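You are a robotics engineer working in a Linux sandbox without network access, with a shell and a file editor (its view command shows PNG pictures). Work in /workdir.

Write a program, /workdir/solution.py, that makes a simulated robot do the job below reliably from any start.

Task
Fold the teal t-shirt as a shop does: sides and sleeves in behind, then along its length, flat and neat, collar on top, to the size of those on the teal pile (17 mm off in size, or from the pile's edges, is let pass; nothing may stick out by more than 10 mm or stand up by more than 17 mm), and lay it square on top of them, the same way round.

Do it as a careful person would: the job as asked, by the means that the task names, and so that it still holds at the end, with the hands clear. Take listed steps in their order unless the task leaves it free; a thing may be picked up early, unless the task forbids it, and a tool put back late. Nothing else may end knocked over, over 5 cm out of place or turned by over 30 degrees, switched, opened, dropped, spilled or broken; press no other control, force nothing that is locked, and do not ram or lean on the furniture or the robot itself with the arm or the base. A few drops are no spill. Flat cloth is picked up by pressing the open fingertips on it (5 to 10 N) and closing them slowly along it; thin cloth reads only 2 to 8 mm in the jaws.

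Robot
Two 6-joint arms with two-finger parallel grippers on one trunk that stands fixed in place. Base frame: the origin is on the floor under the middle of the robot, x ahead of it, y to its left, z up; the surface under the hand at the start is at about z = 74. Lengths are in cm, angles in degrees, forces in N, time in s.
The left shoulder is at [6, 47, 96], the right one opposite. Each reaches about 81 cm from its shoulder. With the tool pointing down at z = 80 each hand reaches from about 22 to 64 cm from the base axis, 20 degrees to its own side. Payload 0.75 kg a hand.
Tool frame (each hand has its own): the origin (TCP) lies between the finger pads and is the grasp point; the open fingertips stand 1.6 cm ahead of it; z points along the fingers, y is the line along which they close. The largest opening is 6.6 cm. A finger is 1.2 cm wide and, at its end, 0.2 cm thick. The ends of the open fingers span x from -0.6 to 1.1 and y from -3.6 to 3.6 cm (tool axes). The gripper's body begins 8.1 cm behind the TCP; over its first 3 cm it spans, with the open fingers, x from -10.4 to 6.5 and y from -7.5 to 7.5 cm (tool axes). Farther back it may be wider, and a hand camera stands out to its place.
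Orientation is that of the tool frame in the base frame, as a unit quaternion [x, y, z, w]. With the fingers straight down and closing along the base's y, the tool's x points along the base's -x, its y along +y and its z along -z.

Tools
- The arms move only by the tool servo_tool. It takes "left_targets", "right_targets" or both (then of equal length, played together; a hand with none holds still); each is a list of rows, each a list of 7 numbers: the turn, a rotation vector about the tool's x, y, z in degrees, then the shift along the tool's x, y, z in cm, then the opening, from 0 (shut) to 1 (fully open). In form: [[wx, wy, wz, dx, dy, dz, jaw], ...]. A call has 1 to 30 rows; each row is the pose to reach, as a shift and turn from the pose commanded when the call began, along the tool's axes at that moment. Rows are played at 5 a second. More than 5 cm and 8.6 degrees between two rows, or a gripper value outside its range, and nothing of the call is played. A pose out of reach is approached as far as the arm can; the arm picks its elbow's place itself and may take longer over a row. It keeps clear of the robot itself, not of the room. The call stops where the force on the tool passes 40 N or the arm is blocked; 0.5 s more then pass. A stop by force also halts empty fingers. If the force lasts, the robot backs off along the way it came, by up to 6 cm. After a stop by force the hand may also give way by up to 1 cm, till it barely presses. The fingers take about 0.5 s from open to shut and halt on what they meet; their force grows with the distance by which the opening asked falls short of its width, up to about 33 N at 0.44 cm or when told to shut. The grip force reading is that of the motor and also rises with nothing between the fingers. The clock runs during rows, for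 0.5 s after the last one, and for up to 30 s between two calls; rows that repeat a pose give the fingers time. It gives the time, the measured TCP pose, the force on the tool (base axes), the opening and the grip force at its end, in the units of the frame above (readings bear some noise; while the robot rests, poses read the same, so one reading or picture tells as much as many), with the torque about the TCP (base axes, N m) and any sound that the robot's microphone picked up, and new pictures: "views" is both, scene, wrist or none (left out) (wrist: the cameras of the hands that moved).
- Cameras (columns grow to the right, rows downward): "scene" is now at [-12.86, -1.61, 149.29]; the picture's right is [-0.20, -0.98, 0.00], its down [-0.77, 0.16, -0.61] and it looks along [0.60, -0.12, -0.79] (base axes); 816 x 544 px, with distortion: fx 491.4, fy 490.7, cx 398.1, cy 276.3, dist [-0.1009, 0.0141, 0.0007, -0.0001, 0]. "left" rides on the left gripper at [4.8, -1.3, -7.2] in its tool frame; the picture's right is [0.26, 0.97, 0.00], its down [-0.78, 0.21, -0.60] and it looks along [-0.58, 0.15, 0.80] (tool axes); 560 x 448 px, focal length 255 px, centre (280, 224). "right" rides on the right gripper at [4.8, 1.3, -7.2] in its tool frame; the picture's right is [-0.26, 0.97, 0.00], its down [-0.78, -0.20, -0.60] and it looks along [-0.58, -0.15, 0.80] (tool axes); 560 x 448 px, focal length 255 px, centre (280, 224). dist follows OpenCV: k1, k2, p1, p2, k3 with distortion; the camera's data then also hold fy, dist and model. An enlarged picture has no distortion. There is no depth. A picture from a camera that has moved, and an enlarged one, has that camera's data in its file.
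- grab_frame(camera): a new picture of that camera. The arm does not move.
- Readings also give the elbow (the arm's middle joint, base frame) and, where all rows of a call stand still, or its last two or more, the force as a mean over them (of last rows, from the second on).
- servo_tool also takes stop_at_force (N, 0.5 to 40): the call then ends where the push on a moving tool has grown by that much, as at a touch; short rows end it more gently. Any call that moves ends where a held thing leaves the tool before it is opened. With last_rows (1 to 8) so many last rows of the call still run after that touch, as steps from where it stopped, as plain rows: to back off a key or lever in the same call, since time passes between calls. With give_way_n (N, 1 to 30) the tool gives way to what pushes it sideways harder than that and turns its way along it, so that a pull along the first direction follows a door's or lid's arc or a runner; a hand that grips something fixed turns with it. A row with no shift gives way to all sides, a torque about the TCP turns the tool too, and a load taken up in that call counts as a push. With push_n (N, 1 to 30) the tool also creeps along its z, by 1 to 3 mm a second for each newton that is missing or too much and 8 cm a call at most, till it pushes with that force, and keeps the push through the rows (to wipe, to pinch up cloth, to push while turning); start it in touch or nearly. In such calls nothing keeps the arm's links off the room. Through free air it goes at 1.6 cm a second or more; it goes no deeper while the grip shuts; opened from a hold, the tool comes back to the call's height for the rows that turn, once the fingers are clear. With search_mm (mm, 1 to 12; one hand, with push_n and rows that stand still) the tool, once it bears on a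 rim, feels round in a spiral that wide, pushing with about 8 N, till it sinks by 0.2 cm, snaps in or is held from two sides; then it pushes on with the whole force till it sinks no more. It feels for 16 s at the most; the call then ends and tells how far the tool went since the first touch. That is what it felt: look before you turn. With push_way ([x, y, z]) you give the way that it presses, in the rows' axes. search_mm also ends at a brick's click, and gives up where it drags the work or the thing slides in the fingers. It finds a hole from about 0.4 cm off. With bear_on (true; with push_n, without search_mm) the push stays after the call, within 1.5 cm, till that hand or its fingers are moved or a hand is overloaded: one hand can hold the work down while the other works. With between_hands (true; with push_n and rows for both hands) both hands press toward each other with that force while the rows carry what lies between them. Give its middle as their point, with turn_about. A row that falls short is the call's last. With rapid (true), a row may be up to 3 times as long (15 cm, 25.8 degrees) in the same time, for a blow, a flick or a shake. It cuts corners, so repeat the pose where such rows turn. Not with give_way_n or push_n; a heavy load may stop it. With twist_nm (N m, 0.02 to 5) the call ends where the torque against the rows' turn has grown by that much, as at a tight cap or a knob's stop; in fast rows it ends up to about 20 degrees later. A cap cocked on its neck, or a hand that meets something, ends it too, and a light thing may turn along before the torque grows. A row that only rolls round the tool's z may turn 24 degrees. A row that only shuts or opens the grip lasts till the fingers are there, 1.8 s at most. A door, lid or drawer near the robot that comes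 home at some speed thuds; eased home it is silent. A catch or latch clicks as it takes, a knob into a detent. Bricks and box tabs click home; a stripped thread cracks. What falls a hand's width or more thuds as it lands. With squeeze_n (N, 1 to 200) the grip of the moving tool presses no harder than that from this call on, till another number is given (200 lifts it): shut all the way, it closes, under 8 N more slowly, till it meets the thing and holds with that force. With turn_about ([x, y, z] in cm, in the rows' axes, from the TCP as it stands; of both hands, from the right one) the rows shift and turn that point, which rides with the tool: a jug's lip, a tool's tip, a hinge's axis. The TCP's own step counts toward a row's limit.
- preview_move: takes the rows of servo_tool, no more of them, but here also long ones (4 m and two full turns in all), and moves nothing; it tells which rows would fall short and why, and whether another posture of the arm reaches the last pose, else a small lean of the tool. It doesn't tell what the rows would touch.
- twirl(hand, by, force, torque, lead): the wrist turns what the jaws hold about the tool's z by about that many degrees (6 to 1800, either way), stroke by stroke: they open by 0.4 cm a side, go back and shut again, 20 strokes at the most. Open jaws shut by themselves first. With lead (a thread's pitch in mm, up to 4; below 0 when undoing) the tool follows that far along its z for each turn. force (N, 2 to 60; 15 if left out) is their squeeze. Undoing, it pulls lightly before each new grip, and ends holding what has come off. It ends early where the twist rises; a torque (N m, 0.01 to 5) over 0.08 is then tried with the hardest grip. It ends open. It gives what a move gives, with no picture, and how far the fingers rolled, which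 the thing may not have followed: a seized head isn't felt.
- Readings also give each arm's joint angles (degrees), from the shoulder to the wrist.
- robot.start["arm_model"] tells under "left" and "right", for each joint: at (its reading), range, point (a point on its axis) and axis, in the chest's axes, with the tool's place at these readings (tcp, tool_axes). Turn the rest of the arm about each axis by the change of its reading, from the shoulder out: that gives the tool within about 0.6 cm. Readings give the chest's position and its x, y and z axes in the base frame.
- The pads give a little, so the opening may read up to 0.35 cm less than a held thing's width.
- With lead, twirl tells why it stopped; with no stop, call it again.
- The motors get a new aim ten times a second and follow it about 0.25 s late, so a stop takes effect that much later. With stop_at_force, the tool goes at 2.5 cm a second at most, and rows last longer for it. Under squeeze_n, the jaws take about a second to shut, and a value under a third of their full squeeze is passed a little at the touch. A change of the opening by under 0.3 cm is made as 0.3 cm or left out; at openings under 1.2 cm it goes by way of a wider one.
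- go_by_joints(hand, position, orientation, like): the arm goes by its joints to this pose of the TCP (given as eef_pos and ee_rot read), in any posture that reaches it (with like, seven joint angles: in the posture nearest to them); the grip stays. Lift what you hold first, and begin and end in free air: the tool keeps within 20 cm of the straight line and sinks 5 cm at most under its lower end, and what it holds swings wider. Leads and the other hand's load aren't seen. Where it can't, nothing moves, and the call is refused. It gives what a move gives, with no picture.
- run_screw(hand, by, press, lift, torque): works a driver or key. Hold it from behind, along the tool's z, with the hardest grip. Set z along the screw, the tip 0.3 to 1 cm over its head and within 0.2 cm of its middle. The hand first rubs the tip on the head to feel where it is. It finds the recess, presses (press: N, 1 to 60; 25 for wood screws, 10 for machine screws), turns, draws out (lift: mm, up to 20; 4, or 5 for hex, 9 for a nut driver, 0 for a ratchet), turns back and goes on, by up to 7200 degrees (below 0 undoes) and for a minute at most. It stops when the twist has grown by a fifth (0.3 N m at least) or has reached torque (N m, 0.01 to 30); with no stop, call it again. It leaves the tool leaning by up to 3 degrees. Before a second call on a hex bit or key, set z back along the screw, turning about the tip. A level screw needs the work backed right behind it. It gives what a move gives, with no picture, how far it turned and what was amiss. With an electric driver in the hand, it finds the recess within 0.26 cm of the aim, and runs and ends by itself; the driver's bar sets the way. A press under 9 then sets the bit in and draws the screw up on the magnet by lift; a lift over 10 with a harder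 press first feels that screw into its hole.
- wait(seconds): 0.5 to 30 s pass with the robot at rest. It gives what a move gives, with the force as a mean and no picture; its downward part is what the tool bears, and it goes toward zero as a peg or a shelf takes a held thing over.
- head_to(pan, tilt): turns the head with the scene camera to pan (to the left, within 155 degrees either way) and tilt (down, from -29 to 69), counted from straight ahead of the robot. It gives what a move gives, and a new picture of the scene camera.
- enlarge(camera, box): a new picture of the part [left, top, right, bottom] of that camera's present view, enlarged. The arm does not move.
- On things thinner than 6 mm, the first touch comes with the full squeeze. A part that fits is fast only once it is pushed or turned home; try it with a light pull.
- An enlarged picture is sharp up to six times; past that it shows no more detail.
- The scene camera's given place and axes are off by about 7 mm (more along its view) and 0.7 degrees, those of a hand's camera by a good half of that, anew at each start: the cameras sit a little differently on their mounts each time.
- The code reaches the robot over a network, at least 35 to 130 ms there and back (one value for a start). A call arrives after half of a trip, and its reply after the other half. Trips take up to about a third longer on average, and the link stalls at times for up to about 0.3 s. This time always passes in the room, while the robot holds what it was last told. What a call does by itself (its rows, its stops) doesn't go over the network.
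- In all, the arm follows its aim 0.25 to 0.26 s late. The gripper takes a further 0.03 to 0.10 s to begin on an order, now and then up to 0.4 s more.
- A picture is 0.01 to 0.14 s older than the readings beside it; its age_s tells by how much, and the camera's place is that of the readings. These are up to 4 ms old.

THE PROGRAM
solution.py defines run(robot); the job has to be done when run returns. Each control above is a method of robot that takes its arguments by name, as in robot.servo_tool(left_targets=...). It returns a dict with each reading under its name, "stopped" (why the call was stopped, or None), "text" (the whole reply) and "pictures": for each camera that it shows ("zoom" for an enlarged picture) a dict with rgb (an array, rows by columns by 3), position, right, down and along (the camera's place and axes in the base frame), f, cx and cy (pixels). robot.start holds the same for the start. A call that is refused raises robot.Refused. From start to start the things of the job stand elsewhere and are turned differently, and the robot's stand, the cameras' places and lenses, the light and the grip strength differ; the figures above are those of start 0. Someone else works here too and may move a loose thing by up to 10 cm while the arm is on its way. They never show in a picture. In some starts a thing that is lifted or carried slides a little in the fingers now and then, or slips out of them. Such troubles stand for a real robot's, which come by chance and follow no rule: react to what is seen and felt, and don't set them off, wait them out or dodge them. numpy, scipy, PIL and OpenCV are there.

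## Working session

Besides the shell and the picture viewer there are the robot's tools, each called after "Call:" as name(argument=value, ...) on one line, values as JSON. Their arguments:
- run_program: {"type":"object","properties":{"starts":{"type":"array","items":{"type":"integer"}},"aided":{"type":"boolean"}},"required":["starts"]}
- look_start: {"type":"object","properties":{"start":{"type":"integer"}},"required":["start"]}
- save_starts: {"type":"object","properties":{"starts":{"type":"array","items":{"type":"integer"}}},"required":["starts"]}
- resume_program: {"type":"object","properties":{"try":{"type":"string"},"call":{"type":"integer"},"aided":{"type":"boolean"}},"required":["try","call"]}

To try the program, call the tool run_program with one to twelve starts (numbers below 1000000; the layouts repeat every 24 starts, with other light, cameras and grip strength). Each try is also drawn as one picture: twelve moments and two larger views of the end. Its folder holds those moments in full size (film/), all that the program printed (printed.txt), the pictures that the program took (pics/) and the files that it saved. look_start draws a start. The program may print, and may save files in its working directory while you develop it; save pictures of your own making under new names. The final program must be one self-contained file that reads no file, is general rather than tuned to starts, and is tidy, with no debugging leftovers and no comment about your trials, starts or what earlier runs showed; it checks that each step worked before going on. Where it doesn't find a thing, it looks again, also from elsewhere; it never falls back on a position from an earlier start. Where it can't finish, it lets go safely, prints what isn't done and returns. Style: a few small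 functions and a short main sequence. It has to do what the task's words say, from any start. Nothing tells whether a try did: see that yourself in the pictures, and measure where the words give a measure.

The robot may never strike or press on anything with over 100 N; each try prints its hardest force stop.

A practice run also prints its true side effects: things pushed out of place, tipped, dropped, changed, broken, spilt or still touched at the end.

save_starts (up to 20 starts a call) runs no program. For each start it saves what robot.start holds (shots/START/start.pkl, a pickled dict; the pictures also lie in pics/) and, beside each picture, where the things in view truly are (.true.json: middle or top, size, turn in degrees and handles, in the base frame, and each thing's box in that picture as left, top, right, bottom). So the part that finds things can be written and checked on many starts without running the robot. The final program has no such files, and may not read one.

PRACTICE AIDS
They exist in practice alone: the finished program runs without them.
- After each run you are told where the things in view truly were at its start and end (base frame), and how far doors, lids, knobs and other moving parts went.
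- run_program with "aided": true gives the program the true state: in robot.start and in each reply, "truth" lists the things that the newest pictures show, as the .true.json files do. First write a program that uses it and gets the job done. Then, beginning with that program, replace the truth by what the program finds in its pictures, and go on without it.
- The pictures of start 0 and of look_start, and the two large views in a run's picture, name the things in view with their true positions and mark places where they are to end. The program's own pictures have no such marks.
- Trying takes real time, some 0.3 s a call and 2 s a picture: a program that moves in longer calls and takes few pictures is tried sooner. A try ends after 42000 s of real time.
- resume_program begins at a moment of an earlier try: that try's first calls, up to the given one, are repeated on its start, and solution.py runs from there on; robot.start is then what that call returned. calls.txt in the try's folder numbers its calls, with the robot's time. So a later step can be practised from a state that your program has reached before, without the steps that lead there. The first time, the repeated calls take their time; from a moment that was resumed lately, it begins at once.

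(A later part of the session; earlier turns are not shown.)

View /workdir/tmp/a.jpg

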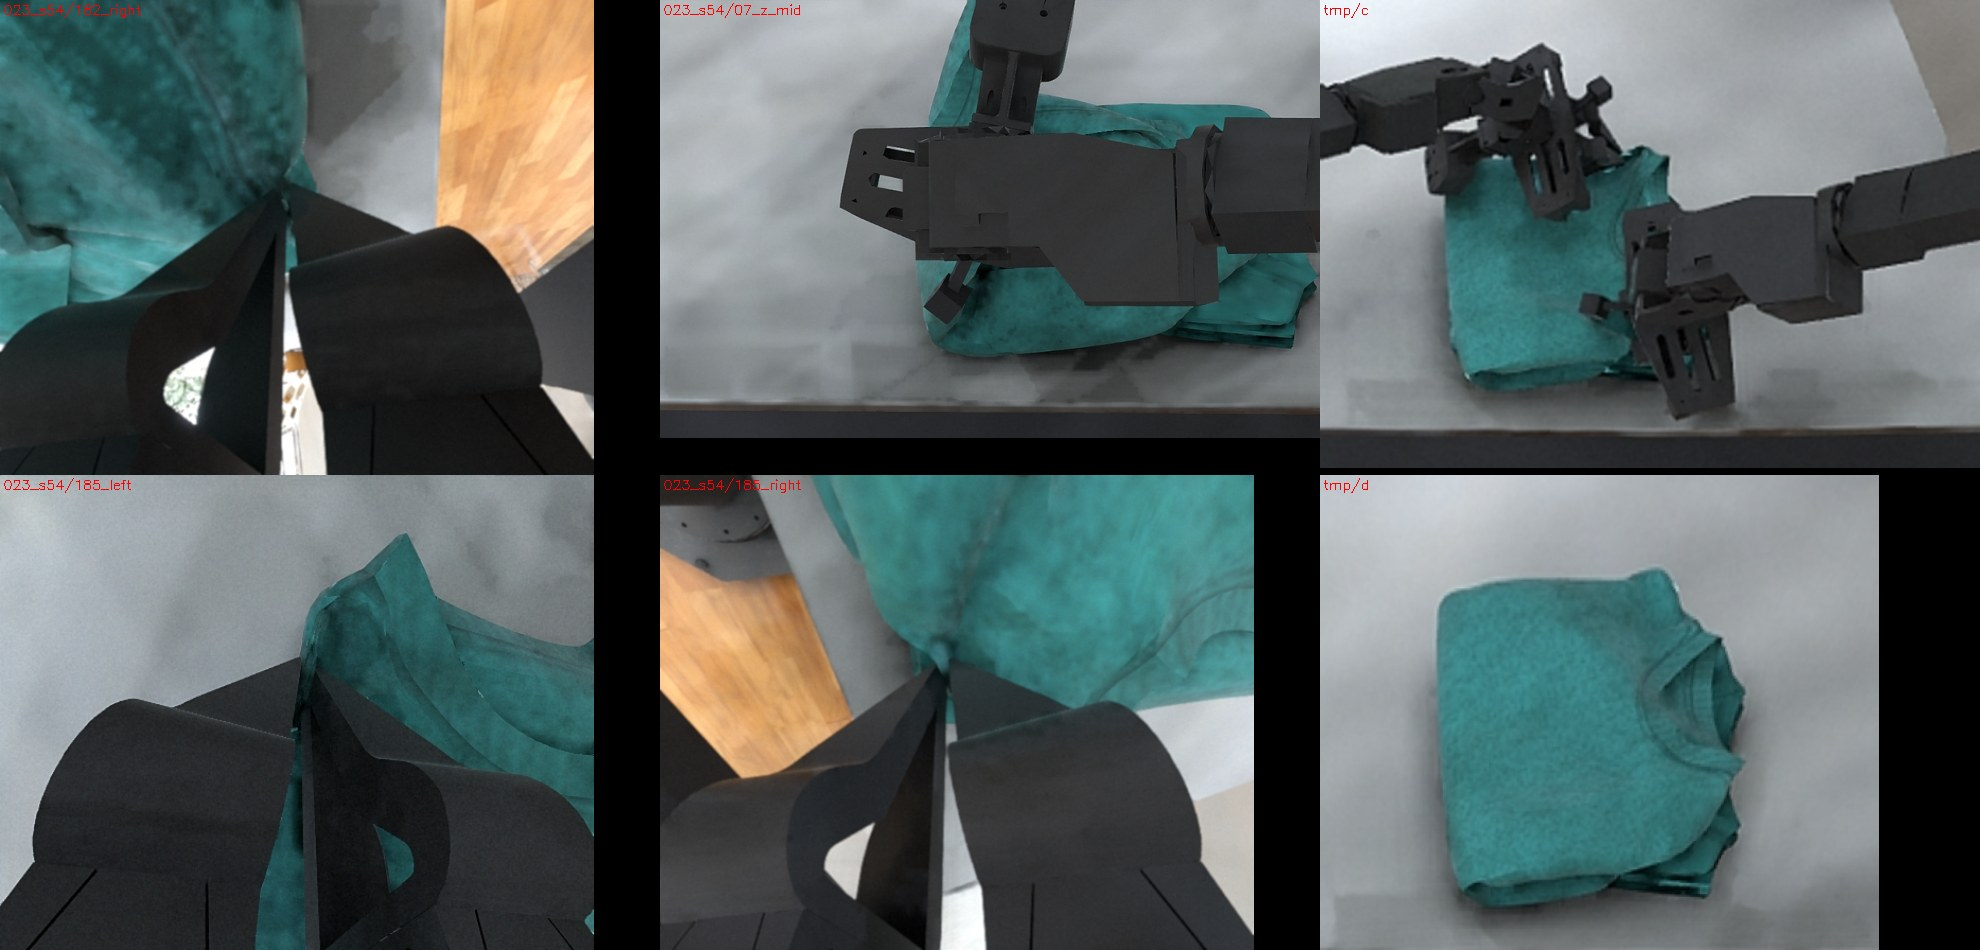

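```bash
cd /workdir; wc -l dev/*.py
```

```text
    59 dev/b3.py
   112 dev/b4.py
   146 dev/b5.py
   183 dev/b6.py
   621 dev/core.py
   452 dev/core_b4.py
   504 dev/core_b5.py
   513 dev/core_b6.py
    13 dev/dry4.py
    15 dev/dry5.py
    23 dev/dry6.py
    19 dev/drye.py
    37 dev/e1.py
    42 dev/e4.py
    18 dev/e5.py
    39 dev/e7.py
    44 dev/fake.py
    26 dev/gridview.py
    24 dev/hooks.py
    22 dev/ik.py
    91 dev/lib0.py
    14 dev/mont.py
  3017 total
```

```bash
cd /workdir; cat dev/core.py
```

```text
import cv2
import numpy as np
from scipy.ndimage import map_coordinates
from scipy.optimize import least_squares
from scipy.spatial.transform import Rotation

TABLE = 74.0
SHOULDER = {"left": np.array([6.0, 47.0, 96.0]), "right": np.array([6.0, -47.0, 96.0])}
PARK = {"left": (24, 64, 112), "right": (24, -64, 112)}
HAND, TIP, JAW, REACH, FAST = 20.0, 1.6, 6.6, 58.5, 9.0
SCALE, FAR, NEAR, LEFT, RIGHT = 10, 92, 18, 66, -70
UP = np.array([0.0, 0.0, 1.0])


def log(*a):
    pass


def dump(*a):
    pass


class Trouble(Exception):
    """A step did not work out."""


# ---------------------------------------------------------------- geometry

def norm(v):
    return np.linalg.norm(v, axis=-1)


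def unit(v):
    return np.asarray(v, float) / (norm(v) + 1e-9)


def way(degrees):
    return np.array([np.cos(np.radians(degrees)), np.sin(np.radians(degrees))])


def angle(v):
    return np.degrees(np.arctan2(v[1], v[0]))


def wrap(degrees, period=360):
    return (degrees + period / 2) % period - period / 2


def at(xy, height):
    return np.array([xy[0], xy[1], TABLE + height])


def turn(axis, degrees):
    return Rotation.from_rotvec(np.asarray(axis, float) * degrees, degrees=True).as_matrix()


def tool(yaw, lean=0.0):
    """Fingers down, closing across the direction yaw and leaning toward it."""
    return turn(UP, yaw) @ turn([0, -1, 0], lean) @ np.diag([-1.0, 1.0, -1.0])


def bearing(hand, p):
    return angle(np.asarray(p)[:2] - SHOULDER[hand][:2])


def within_reach(hand, tip, R):
    """The pose nearest to the one asked for that the arm reaches, by leaning the tool outward."""
    out = tip - SHOULDER[hand]
    far = min(norm(out), REACH + HAND + TIP - 0.3)
    out = unit(out)
    need = np.arccos(np.clip((far ** 2 + (HAND + TIP) ** 2 - REACH ** 2) / (2 * far * (HAND + TIP)), -1, 1))
    excess = np.arccos(np.clip(out @ R[:, 2], -1, 1)) - need
    if excess > 0:
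        R = turn(unit(np.cross(R[:, 2], out)), np.degrees(excess)) @ R
    return SHOULDER[hand] + far * out, R


def leg(hand, start, goal):
    """The poses from one waypoint to the next, as a function of the fraction covered."""
    p, (q, Q) = start[0], within_reach(hand, np.asarray(goal[0], float), goal[1])
    R, Q = turn(UP, -bearing(hand, p)) @ start[1], turn(UP, -bearing(hand, q)) @ Q
    spin = Rotation.from_matrix(R.T @ Q).as_rotvec(degrees=True)

    def pose(t):
        place = p + (q - p) * t
        return *within_reach(hand, place, turn(UP, bearing(hand, place)) @ R @ turn(spin, t)), goal[2]
    return pose


def give(hand, place, force):
    """How far the soft joints yield to a force on the fingertips."""
    out = np.append(place[:2] - SHOULDER[hand][:2], 0)
    axes = np.array([unit(out), np.cross(UP, unit(out)), UP])
    return axes @ force * [1 / 12, out @ out / 18000, out @ out / 40000] @ axes


def tilted(R, toward, degrees):
    """The orientation with the wrist leaning toward a direction, so that the fingers trail."""
    return turn(np.append(way(toward + 90), 0), degrees) @ R


def pinch_pose(hand, xy, out, tilt=0.0, facing=None, least=0):
    """A reachable orientation that closes nearly along the direction out, and the direction that it gets.

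    The fingertips are level but for the tilt, which lowers the one on that side."""
    options = []
    for yaw in bearing(hand, xy) + np.arange(-88, 89, 2):
        closing = out + wrap(yaw + 90 - out, 180)
        for lean in range(least, 46, 2):
            R = tilted(tool(yaw, lean), closing, tilt)
            if norm(at(xy, 0) - (HAND + TIP) * R[:, 2] - SHOULDER[hand]) < REACH - 0.4:
                backward = facing is not None and abs(wrap(closing + facing - yaw)) > 90
                options.append((abs(closing - out) + lean + 4 * max(0, lean - 28), R @ turn(UP, 180 * backward), closing))
                break
    if not options:
        raise Trouble("the cloth is out of reach")
    return min(options, key=lambda o: o[0])[1:]


# -------------------------------------------------------------------- arms

class Arms:
    """Moves the fingertips along waypoints (place, orientation, opening) in the base frame."""

    def __init__(self, robot):
        self.robot, self.reply = robot, robot.start
        self.offset = {h: np.zeros(3) for h in SHOULDER}
        self.aim = {h: (*self.pose(h), float(self.opening(h) > 1.5)) for h in SHOULDER}
        self.astray, self.closing = set(), {}

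    def pose(self, hand):
        R = Rotation.from_quat(self.reply[hand + "_ee_rot"]).as_matrix()
        return self.reply[hand + "_eef_pos"] + TIP * R[:, 2] + self.offset[hand], R

    def place(self, hand):
        return self.aim[hand][0][:2]

    def opening(self, hand):
        return self.reply[hand + "_opening"]

    def holds(self, hand):
        return self.aim[hand][2] == 0 and self.opening(hand) > 0.06

    def sample(self, paths, step):
        """Rows along the waypoints, each as long as the step and the servo allow."""
        rows, ts, most = [self.aim], np.linspace(0, 1, 41), max(7.6, 1.7 * step)
        for goals in zip(*paths.values()):
            legs = {h: leg(h, rows[-1][h], goal) for h, goal in zip(paths, goals)}
            cost = np.max([[max(norm(q - TIP * Q[:, 2] - p + TIP * R[:, 2]) / step,
                                np.degrees(Rotation.from_matrix(R.T @ Q).magnitude()) / most)
                            for (p, R, _), (q, Q, _) in zip(poses, poses[1:])]
                           for poses in ([pose(t) for t in ts] for pose in legs.values())], 0)
            spent = np.append(0, np.cumsum(cost + 1e-9))
            for t in np.interp(np.linspace(0, spent[-1], int(np.ceil(spent[-1])) + 1)[1:], spent, ts):
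                rows.append({h: pose(t) for h, pose in legs.items()})
        return rows[1:]

    def move(self, paths, step=4.4, **options):
        """Plays the paths together; tells whether they ran to their end."""
        rows = self.sample(paths, step)
        for i in range(0, len(rows), 30):
            targets = {}
            for h in paths:
                p, R, _ = self.aim[h]
                targets[h + "_targets"] = [
                    [*Rotation.from_matrix(R.T @ Q).as_rotvec(degrees=True).tolist(),
                     *(R.T @ (q - TIP * Q[:, 2] - p + TIP * R[:, 2])).tolist(), float(jaw)]
                    for q, Q, jaw in (row[h] for row in rows[i:i + 30])]
            self.reply = self.robot.servo_tool(**targets, rapid=step > 4.5, **options)
            self.aim.update(rows[i:i + 30][-1])
            log("move", self, paths)
            if self.reply["stopped"] or "short by" in self.reply["text"]:
                missed = any(norm(self.pose(h)[0] - self.aim[h][0]) > 4 for h in paths)
                self.aim.update({h: (*self.pose(h), self.aim[h][2]) for h in paths})
                self.astray.update(paths)
                if self.reply["stopped"] or missed:
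                    return False
        return True

    def shifted(self, hand, by, jaw=None):
        p, R, now = self.aim[hand]
        return p + by, R, now if jaw is None else jaw

    def settle(self, *hands):
        """Makes up for the distance by which the hands trail their aims."""
        self.move({h: [self.shifted(h, np.clip(self.aim[h][0] - self.pose(h)[0], -1.5, 1.5) * [1, 1, 0])]
                   for h in hands})

    def park(self, *hands):
        """Takes the open hands out of the picture, by the joints where the aim is no longer known."""
        home = {h: (np.array(PARK[h], float), tool(bearing(h, PARK[h])), 1) for h in hands}
        rise = {h: (at(self.place(h), max(self.aim[h][0][2] - TABLE, 18)), self.aim[h][1], 1) for h in hands}
        self.move({h: [rise[h], home[h]] for h in hands}, step=FAST)
        for h in self.astray & set(hands):
            p, R, _ = home[h]
            try:
                self.reply = self.robot.go_by_joints(hand=h, position=(p - TIP * R[:, 2] - self.offset[h]).tolist(),
                                                     orientation=Rotation.from_matrix(R).as_quat().tolist())
            except self.robot.Refused as e:
                log("REFUSED", e)
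                continue
            self.aim[h] = home[h]
            self.astray.discard(h)

    def press(self, poses, force=7.0):
        """Sets the fingertips down at each hand's waypoint and presses them on with about that force."""
        self.move({h: [(at(self.place(h), max(self.aim[h][0][2] - TABLE, 14)), self.aim[h][1], jaw),
                       (p + 13 * UP, R, jaw), (p + 8 * UP, R, jaw)] for h, (p, R, jaw) in poses.items()}, step=FAST)
        self.move({h: [(p + height * UP, R, jaw) for height in (4.5, 2.6, 1.8)] for h, (p, R, jaw) in poses.items()})
        soft = {h: give(h, p, UP)[2] for h, (p, _, _) in poses.items()}
        lag = {h: np.clip(self.pose(h)[0] - self.aim[h][0], [-2, -2, -2], [2, 2, 0.9]) for h in poses}
        self.move({h: [(p - lag[h] - force * soft[h] * UP, R, jaw)] for h, (p, R, jaw) in poses.items()}, step=1.8)
        for _ in range(3):
            lack = {h: force - self.reply[h + "_ft_force"][2] for h in poses}
            light = {h: [self.shifted(h, -(0.2 + min(lack[h], 6) * soft[h]) * UP)] for h in poses if lack[h] > 2.5}
            if light:
                self.move(light)

    def pinch(self, spots, opening=4.6, floor=0.0):
        """Pinches the cloth up between fingers that close on each hand's (place, direction)."""
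        poses = {}
        for h, (xy, closing) in spots.items():
            R, self.closing[h] = pinch_pose(h, xy, closing)
            poses[h] = at(xy, floor + 0.25 + 1.1 * norm(R[:2, 2])), R, opening / JAW
        self.press(poses)
        self.move({h: [self.shifted(h, 0, 0)] for h in spots})
        return self.raise_grip({h: pose[0] for h, pose in poses.items()})

    def gather(self, spots, opening=4.8, tilt=-1.0, floor=0.0, facing={}, lean=0):
        """Takes all layers of an edge: a finger pins each hand's place, the other sweeps in from its direction."""
        poses, sweep = {}, {}
        for h, (xy, out) in spots.items():
            R, self.closing[h] = pinch_pose(h, xy + way(out) * opening / 2, out, tilt, facing.get(h), lean)
            sweep[h] = opening / 2 * np.sign(R[:2, 1] @ way(out))
            poses[h] = at(xy, floor + 0.3 + 1.1 * abs(R[2, 0])) + sweep[h] * R[:, 1], R, opening / JAW
        self.press(poses)
        self.move({h: [self.shifted(h, -t * sweep[h] * self.aim[h][1][:, 1] - give(h, self.aim[h][0], 4 * np.append(
            way(self.closing[h]), 0)), opening / JAW * jaw) for t, jaw in ((0.2, 0.9), (0.5, 0.6), (0.8, 0.28), (0.9, 0))]
            for h in spots})
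        return self.raise_grip({h: at(xy, floor + 0.5) for h, (xy, _) in spots.items()})

    def raise_grip(self, places):
        self.move({h: [(p + height * UP, self.aim[h][1], 0) for height in (1.0, 2.5)] for h, p in places.items()},
                  views="wrist")
        return all(self.holds(h) for h in places)

    def release(self, *hands, toward=None, stroke=3.0):
        """Lets go and leaves; a held edge is stroked over in the direction given for its hand."""
        on = {h: np.append(way(toward[h]), 0) if h in (toward or {}) else np.zeros(3) for h in hands}
        self.move({h: [self.shifted(h, by, 0.45) for by in (0, 0.1 * on[h], stroke / 2 * on[h], stroke * on[h] + UP,
                                                          stroke * on[h] + 5 * UP)] for h in hands})
        self.park(*hands)

    def upright(self, hand, xy, spin=0.0, toward=0.0, lean=0.0):
        """The hand's orientation at xy, turned by spin, and leaning toward a direction as far as it may."""
        yaw, ahead = angle(self.aim[hand][1][:2, 1]) - 90 + spin, bearing(hand, xy)
        lean = np.clip(min(norm(xy - SHOULDER[hand][:2]) / 2.2, 2.8 * (xy[0] - 25)), 0, lean)
        return tilted(tool(ahead + np.clip(wrap(yaw - ahead), -155, 155)), toward, lean)


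# ------------------------------------------------------------------ camera

def project(picture, points):
    seen = (np.asarray(points, float) - picture["position"]) @ np.array(
        [picture["right"], picture["down"], picture["along"]]).T
    x, y = seen[..., 0] / seen[..., 2], seen[..., 1] / seen[..., 2]
    k1, k2 = picture.get("dist", (0, 0))[:2]
    r = x * x + y * y
    gain = picture["f"] * (1 + k1 * r + k2 * r * r)
    return np.stack([gain * x + picture["cx"], gain * y + picture["cy"]], -1)


def corrected(picture, error):
    axes = np.array([picture["right"], picture["down"], picture["along"]])
    right, down, along = Rotation.from_rotvec(error[:3], degrees=True).as_matrix() @ axes
    return dict(picture, position=picture["position"] + error[3:6] @ axes, right=right, down=down, along=along)


def teal(rgb):
    r, g, b = cv2.GaussianBlur(rgb, (3, 3), 0).astype(np.float32).transpose(2, 0, 1)
    return ((g + b) * 0.39 - r > 4) & (b > 0.7 * g) & (b < 1.25 * g)


def to_table(pixels):
    return np.array([FAR, LEFT]) - np.asarray(pixels, float)[..., ::-1] / SCALE


def to_map(xy):
    return (np.array([FAR, LEFT]) - np.asarray(xy, float))[..., ::-1] * SCALE


def find_fingertips(picture, tips):
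    """The pixels of both open fingertips, near where they are expected."""
    rgb = cv2.GaussianBlur(picture["rgb"], (3, 3), 0)
    grey = rgb.max(2)
    body = np.percentile(grey[~teal(rgb)], 8)
    dark = (grey < body + 0.4 * (np.percentile(grey, 90) - body)) & ~teal(rgb)
    dark = cv2.morphologyEx(dark.astype(np.uint8), cv2.MORPH_OPEN, np.ones((2, 2)))
    _, labels, stats, _ = cv2.connectedComponentsWithStats(dark)
    points = np.argwhere(np.isin(labels, np.flatnonzero(stats[:, 4] > 1500)[1:]))[:, ::-1].astype(float)
    expected = project(picture, tips)
    gap = expected[1] - expected[0]
    down = unit(project(picture, tips[0] - UP) - expected[0])
    u, v = np.linalg.solve(np.array([gap, down]).T, (points - expected[0]).T)
    best = None
    for shift in np.arange(-0.5, 0.5, 0.01):
        sides = [np.flatnonzero((np.abs(u - k - shift) < 0.04) & (v < 0.7 * norm(gap))) for k in (0, 1)]
        if all(len(s) for s in sides):
            ends = [s[v[s] > v[s].max() - 2.5] for s in sides]
            depth = min(v[e].mean() for e in ends) + 0.3 * max(v[e].mean() for e in ends)
            if best is None or depth > best[0]:
                best = depth, np.array([points[e].mean(0) for e in ends])


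class Eye:
    """The head camera, matched to the arms by looking at their fingertips."""

    def __init__(self, robot):
        self.robot, self.error = robot, np.zeros(12)
        self.first = robot.head_to(pan=0, tilt=50)
        self.scene = self.first["pictures"]["scene"]

    def picture(self, points):
        pixels = project(corrected(self.scene, self.error), points)
        box = np.clip([pixels.min(0), pixels.max(0)], 0, self.scene["rgb"].shape[1::-1]).ravel()
        reply = self.robot.enlarge(camera="scene", box=box.tolist())
        self.reply = reply
        return corrected(reply["pictures"]["zoom"], self.error)

    def from_above(self, x=(22, 88), y=(-62, 62), height=0.3):
        """The table as seen from straight above, SCALE pixels to the centimetre."""
        picture = self.picture([at((a, b), 0) for a in x for b in y])
        xy = to_table(np.stack(np.meshgrid(np.arange((LEFT - RIGHT) * SCALE), np.arange((FAR - NEAR) * SCALE)), -1))
        pixels = project(picture, np.dstack([xy, np.full(xy.shape[:2], TABLE + height)])).astype(np.float32)
        return cv2.remap(picture["rgb"], pixels[..., 0], pixels[..., 1], cv2.INTER_LINEAR)

    def calibrate(self, arms):
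        sights = []
        for hand, places in (("left", [(33, 42), (60, 44), (52, 19), (33, 9)]),
                             ("right", [(31, 0), (56, -24), (38, -38)])):
            for xy in places:
                R = tool(angle(np.subtract(xy, self.scene["position"][:2])))
                arms.move({hand: [(at(xy, 14), R, 1), (at(xy, 9), R, 1), (at(xy, 9), R, 1)]})
                p, R = arms.pose(hand)
                tips = np.array([p + R @ [0.9, side * (arms.opening(hand) / 2 + 0.1), 0] for side in (-1, 1)])
                picture = self.picture([p + [a, b, 0] for a in (-5, 5) for b in (-9, 9)])
                found = find_fingertips(picture, tips)
                if found is not None:
                    sights.append((hand, tips, picture, found))
            arms.park(hand)

        def misfit(e):
            gaps = [(project(corrected(picture, e), tips + (e[6:9] if hand == "left" else e[9:])) - found).ravel()
                    * 90 / picture["f"] / 0.2 for hand, tips, picture, found in sights]
            return np.concatenate(gaps + [e / np.repeat([1.5, 1.5, 0.4, 0.4], 3)])

        if len(sights) < 4:
            raise Trouble("the fingertips cannot be seen")
        self.error = least_squares(misfit, self.error, loss="soft_l1").x
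        dump("cal", sights, self.error, misfit(self.error))
        for hand, offset in (("left", self.error[6:9]), ("right", self.error[9:])):
            arms.offset[hand] = offset * [1, 1, 0]
            arms.aim[hand] = arms.shifted(hand, arms.offset[hand])


def outlines(mask, least=60):
    mask = cv2.morphologyEx(mask.astype(np.uint8), cv2.MORPH_OPEN, np.ones((5, 5)))
    found = cv2.findContours(mask, cv2.RETR_EXTERNAL, cv2.CHAIN_APPROX_NONE)[0]
    return [to_table(c[:, 0]) for c in sorted(found, key=cv2.contourArea, reverse=True)
            if cv2.contourArea(c) > least * SCALE ** 2]


def area(outline):
    return cv2.contourArea(np.float32(outline))


def filled(outline, grow=0.0):
    mask = np.zeros(((FAR - NEAR) * SCALE, (LEFT - RIGHT) * SCALE), np.uint8)
    pixels = [np.int32(np.round(to_map(outline)))]
    cv2.fillPoly(mask, pixels, 1)
    if grow:
        cv2.polylines(mask, pixels, True, 1, int(2 * grow * SCALE))
    return mask > 0


def squareness(outline):
    return area(outline) / np.prod(cv2.minAreaRect(np.float32(outline))[1])


def pieces(mask):
    """The outlines of the teal things, even where two of them touch."""
    parts = outlines(mask, 150)
    if len(parts) == 1:
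        mask = filled(parts[0])
        depth = cv2.distanceTransform(mask.astype(np.uint8), cv2.DIST_L2, 5)
        for core in np.arange(1, 9, 0.25):
            cores = outlines(depth > core * SCALE, 2)
            if len(cores) > 1:
                a, b = (cv2.distanceTransform(np.uint8(~filled(c)), cv2.DIST_L2, 5) for c in cores[:2])
                parts = outlines(mask & (a < b))[:1] + outlines(mask & (a > b))[:1]
                break
    return parts


def inward(outline, point):
    return unit(outline[norm(outline - point) < 4.5].mean(0) - point)


def corner_spot(outline, point, inset=1.9):
    into = inward(outline, point)
    return point + inset * into, angle(into)


# ------------------------------------------------------------------- shirt

HALF = np.array([(0, -1.0), (2.8, -0.7), (5, 0), (6, -1.1), (14, -3.7), (20, -7.2), (25.2, -10.6), (19.8, -19.3),
                 (16.4, -17.7), (16.3, -43.5), (0, -43.5)])
FOLDED = np.array([(0, -1.15), (2.8, -0.75), (4.95, 0), (5.8, -0.9), (8.85, -1.9), (9, -21.8), (0, -21.8)])
WIDTH, LENGTH, PILE = 18.6, 22.4, 4.2


def along(half, step=0.5):
    """Evenly spaced points round a shape given by its right half, and its outward normals there."""
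    polygon, points, normals = np.vstack([half, half[-2:0:-1] * [-1, 1]]), [], []
    for a, b in zip(polygon, np.roll(polygon, -1, 0)):
        count = max(1, int(norm(b - a) / step))
        points.extend(a + (b - a) * (np.arange(count)[:, None] + 0.5) / count)
        normals.extend([way(angle(b - a) + 90)] * count)
    return np.array(points), np.array(normals)


EDGE, NORMALS = along(HALF)
YOKE = (EDGE[:, 1] > -9) & (EDGE[:, 0] > -8) & (EDGE[:, 0] < 14)
SLEEVE = (EDGE[:, 1] > -19.4) & (EDGE[:, 0] > 16.5) & (NORMALS[:, 0] > 0)
CORNER = norm(EDGE - HALF[-2]) < 10


class Frame:
    """Places on a flat thing: across it to the right, and along it toward its collar."""

    def __init__(self, origin, heading):
        self.origin, self.heading = np.array(origin, float), heading
        self.axes = np.array([way(heading - 90), way(heading)])

    def __call__(self, *place):
        return self.origin + np.squeeze(place) @ self.axes

    def local(self, xy):
        return (xy - self.origin) @ self.axes.T


def edge_distance(outline):
    """Distance from the outline, negative inside, as a function of places on the table."""
    mask = np.uint8(filled(outline))
    field = (cv2.distanceTransform(1 - mask, cv2.DIST_L2, 5) - cv2.distanceTransform(mask, cv2.DIST_L2, 5)) / SCALE
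    return lambda xy: map_coordinates(field, np.moveaxis(to_map(xy), -1, 0)[::-1], order=1, mode="nearest")


def refit(outline, frame, points, normals):
    """The frame moved so that these points of the shape lie on the outline, and which of them then do."""
    distance = edge_distance(outline)

    def gaps(frame):
        place, out = frame(points), 0.5 * normals @ frame.axes
        return np.where(distance(place + out) - distance(place - out) > 0.6, distance(place), 9)

    for slack in (2.5, 1.5, 1.0):
        near = points[np.abs(gaps(frame)) < slack]
        if len(near) > 5:
            start = np.array([*frame.origin, frame.heading])
            best = least_squares(lambda v: np.append(distance(Frame(v[:2], v[2])(near)), 0.1 * (v - start)), start,
                                 loss="soft_l1", f_scale=0.3, diff_step=1e-3).x
            frame = Frame(best[:2], best[2])
    return frame, np.abs(gaps(frame)) < 0.9


def match(outline, part, guess, shift, spin):
    """The frame near the guess in which this part of the shirt's edge follows the outline, and the share that does."""
    points, normals, distance = EDGE[part], NORMALS[part], edge_distance(outline)
    anchor = points[norm(points - points.mean(0)).argmin()]
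    away = norm(outline[::4] - guess(anchor))
    places, best = outline[::4][away < max(shift, away.min() + 1)], (np.inf,)
    for heading in guess.heading + np.arange(-spin, spin + 1, 3):
        frame = Frame((0, 0), heading)
        cost = sum(np.minimum(abs(distance(places[:, None] + frame(points - depth * normals - anchor)) + depth), 1.2)
                   for depth in (0, 1.2)).mean(1)
        if cost.min() < best[0]:
            best = cost.min(), Frame(places[cost.argmin()] - frame(anchor), heading)
    frame, on_edge = refit(outline, best[1], points, normals)
    return frame, on_edge.mean()


def seams(view):
    """How much darker than its surroundings each pixel is."""
    grey = np.log(view[..., 1:].mean(2).astype(np.float32) + 5)
    return cv2.GaussianBlur(grey, (0, 0), 4) - cv2.GaussianBlur(grey, (0, 0), 1.2)


def neckline(view, frame):
    """How clearly the deep neckline of the front shows."""
    t = np.linspace(-0.95, 0.95, 40)
    arc, dark = np.stack([6 * np.sin(t), -1.2 - 5.8 * np.cos(t)], -1), seams(view)
    return max(np.median(map_coordinates(dark, to_map(frame(arc + [a, b])).T[::-1], order=1))
               for a in np.arange(-0.8, 0.9, 0.2) for b in np.arange(-1, 1.1, 0.1))


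def rim(local, across):
    """How far a shape reaches forward at these places across it."""
    return np.array([max(local[abs(local[:, 0] - u) < 0.3, 1], default=0) for u in across])


def rectangle(outline, heading=None):
    """The middle of a folded shirt, headed as near to the heading as it lies, or else toward its collar's notch."""
    middle, _, side = cv2.minAreaRect(np.float32(outline))
    if heading is not None:
        return Frame(middle, heading + wrap(side - heading, 90))

    def notch(frame):
        ends = rim(frame.local(outline), np.arange(-7, 7.1, 0.5))
        return min(ends[:9].max(), ends[-9:].max()) - ends[10:19].min()
    return max((Frame(middle, side + 90 * k) for k in range(4)), key=notch)


def top_of_pile(outline, frame, camera):
    """The middle of the pile's top, from the edges behind which the camera sees only the table."""
    points, normals = along(FOLDED, 0.25)
    frame = Frame(frame(0, frame.local(outline)[:, 1].max()), frame.heading)
    away = np.sum((frame(points) - camera[:2]) * (normals @ frame.axes), 1)
    seen = (away > -12) & (points[:, 1] > -20)
    frame, _ = refit(outline, frame, points[seen], normals[seen])
    return Frame(frame(0, -10.9), frame.heading)


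# -------------------------------------------------------------------- pile

def pushing_pose(xy, toward, facing):
    """The right hand's waypoint for a push: leaning back, so that the flare of the fingers stands upright."""
    lean = np.clip(3 * (xy[0] - 27) / max(way(toward)[0], 0.1), 0, 18)
    return *within_reach("right", at(xy, 1.6), tilted(tool(toward + facing), toward + 180, lean)), 0.85


def pushed(middle, heading, push, t, back=0.0):
    """The pile's middle (a complex number) and heading part way through a push, and the place of the fingertips."""
    side, ahead, slip, curve = push
    depth = np.where(side % 180, WIDTH, LENGTH) / 2 + 0.5
    half_way, now = (np.exp(1j * np.radians(heading + side + k * t * ahead * curve)) for k in (0.5, 1))
    middle = middle + t * ahead * (1 - 1j * slip) * half_way
    return middle, heading + t * ahead * curve, middle - now * (depth + back + 1j * (1.19 * curve - depth * slip))


def plan_push(pile, goal, limit):
    """The first of the fewest pushes that bring the pile to the goal, with the fingertips to the right of the limit."""
    pushes = np.array([(side, ahead, slip, curve) for side in (0, 90, 180, 270)
                       for ahead in (1.5, 2.7, 4, 6, 8.5, 11, 14, 18, 23) for slip in (-0.17, 0, 0.17)
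                       for curve in (-3.3, -1.6, -0.7, 0, 0.7, 1.6, 3.3) if slip * curve > -0.3]).T
    middle, heading, first, best = np.array([complex(*pile.origin)]), np.array([pile.heading]), None, (np.inf, None)
    lowest = min(-38, pile.origin[1] - 1, goal.origin[1] - 1)
    for count in range(4):
        fine = True
        for t, back in ((0, 3), (0.5, 0), (1, 0)):
            there, turned, tips = pushed(middle[:, None], heading[:, None], pushes, t, back)
            cos, sin = abs(np.cos(np.radians(turned))), abs(np.sin(np.radians(turned)))
            fine &= (abs(tips - complex(*SHOULDER["right"][:2])) < 69.5) & (tips.real > 26) & (tips.imag < limit)
            if t:
                fine &= ((there.real - 11.4 * cos - 9.4 * sin > 23) & (there.imag > lowest)
                         & (there.imag + 11.4 * sin + 9.4 * cos < limit + 4))
        origin, choice = np.nonzero(fine)
        middle, heading, first = there[fine], turned[fine], choice if first is None else first[origin]
        cost = abs(middle - complex(*goal.origin)) + abs(heading - goal.heading) / 4 + 1.2 * count
        order = np.argsort(cost)[:6000]
        cells = np.round(np.c_[middle.real / 3, middle.imag / 3, heading / 12][order])
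        keep = order[np.sort(np.unique(cells, axis=0, return_index=True)[1])[:250]]
        if len(keep) and cost[keep[0]] < best[0]:
            best = cost[keep[0]], pushes[:, first[keep[0]]]
        middle, heading, first = middle[keep], heading[keep], first[keep]
    if best[1] is None:
        raise Trouble("the pile is out of reach")
    return best[1]


def push_pile(arms, pile, push):
    """Makes the push with the right hand's open fingers, and tells where the pile should then lie."""
    stages = [pushed(complex(*pile.origin), pile.heading, push, t, back)
              for t, back in ((0, 3), *((t, 0) for t in np.linspace(0, 1, 6)), (1, 2.5))]
    tips = [(np.array([tip.real, tip.imag]), heading + push[0]) for _, heading, tip in stages]
    facing = 180 * (abs(wrap(tips[4][1] - bearing("right", tips[4][0]))) > 90)
    path = [pushing_pose(xy, toward, facing) for xy, toward in tips]
    p, R, jaw = path[0]
    arms.move({"right": [(p + 15 * UP, R, jaw), (p + 6 * UP, R, jaw)]}, step=FAST)
    arms.move({"right": path[:-1]}, step=3)
    arms.move({"right": path[-1:]})
    arms.park("right")
    return Frame((stages[-1][0].real, stages[-1][0].imag), stages[-1][1])


def find_pile(eye, guess):
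    """The pile's middle and heading, and its outline, near where it is expected."""
    mask = teal(eye.from_above(height=PILE / 2))
    for outline in sorted(outlines(mask, 300), key=lambda o: norm(o.mean(0) - guess.origin))[:1]:
        if area(outline) < 620 and squareness(outline) > 0.8:
            return rectangle(outline, guess.heading), outline
    raise Trouble("the pile cannot be made out")


def slide_pile(arms, eye, pile, goal, slack, limit):
    """Pushes the pile to the goal."""
    for _ in range(12):
        pile, _ = find_pile(eye, pile)
        log("pile", pile.origin, pile.heading)
        if norm(pile.origin - goal.origin) < slack and abs(pile.heading - goal.heading) < 4 * slack:
            return pile
        push = plan_push(pile, goal, limit)
        pile = push_pile(arms, pile, push)
        log("expect", pile.origin, pile.heading, push)
    raise Trouble("the pile does not go to its place")


def side_hold(out, side, facing, pitch, roll):
    """A hand at the side edge of a strip: fingers pitched down and inward, and rolled as the held end turns over."""
    return tilted(tool(out + facing), out, 90 - pitch) @ turn(UP, -side * roll)
```

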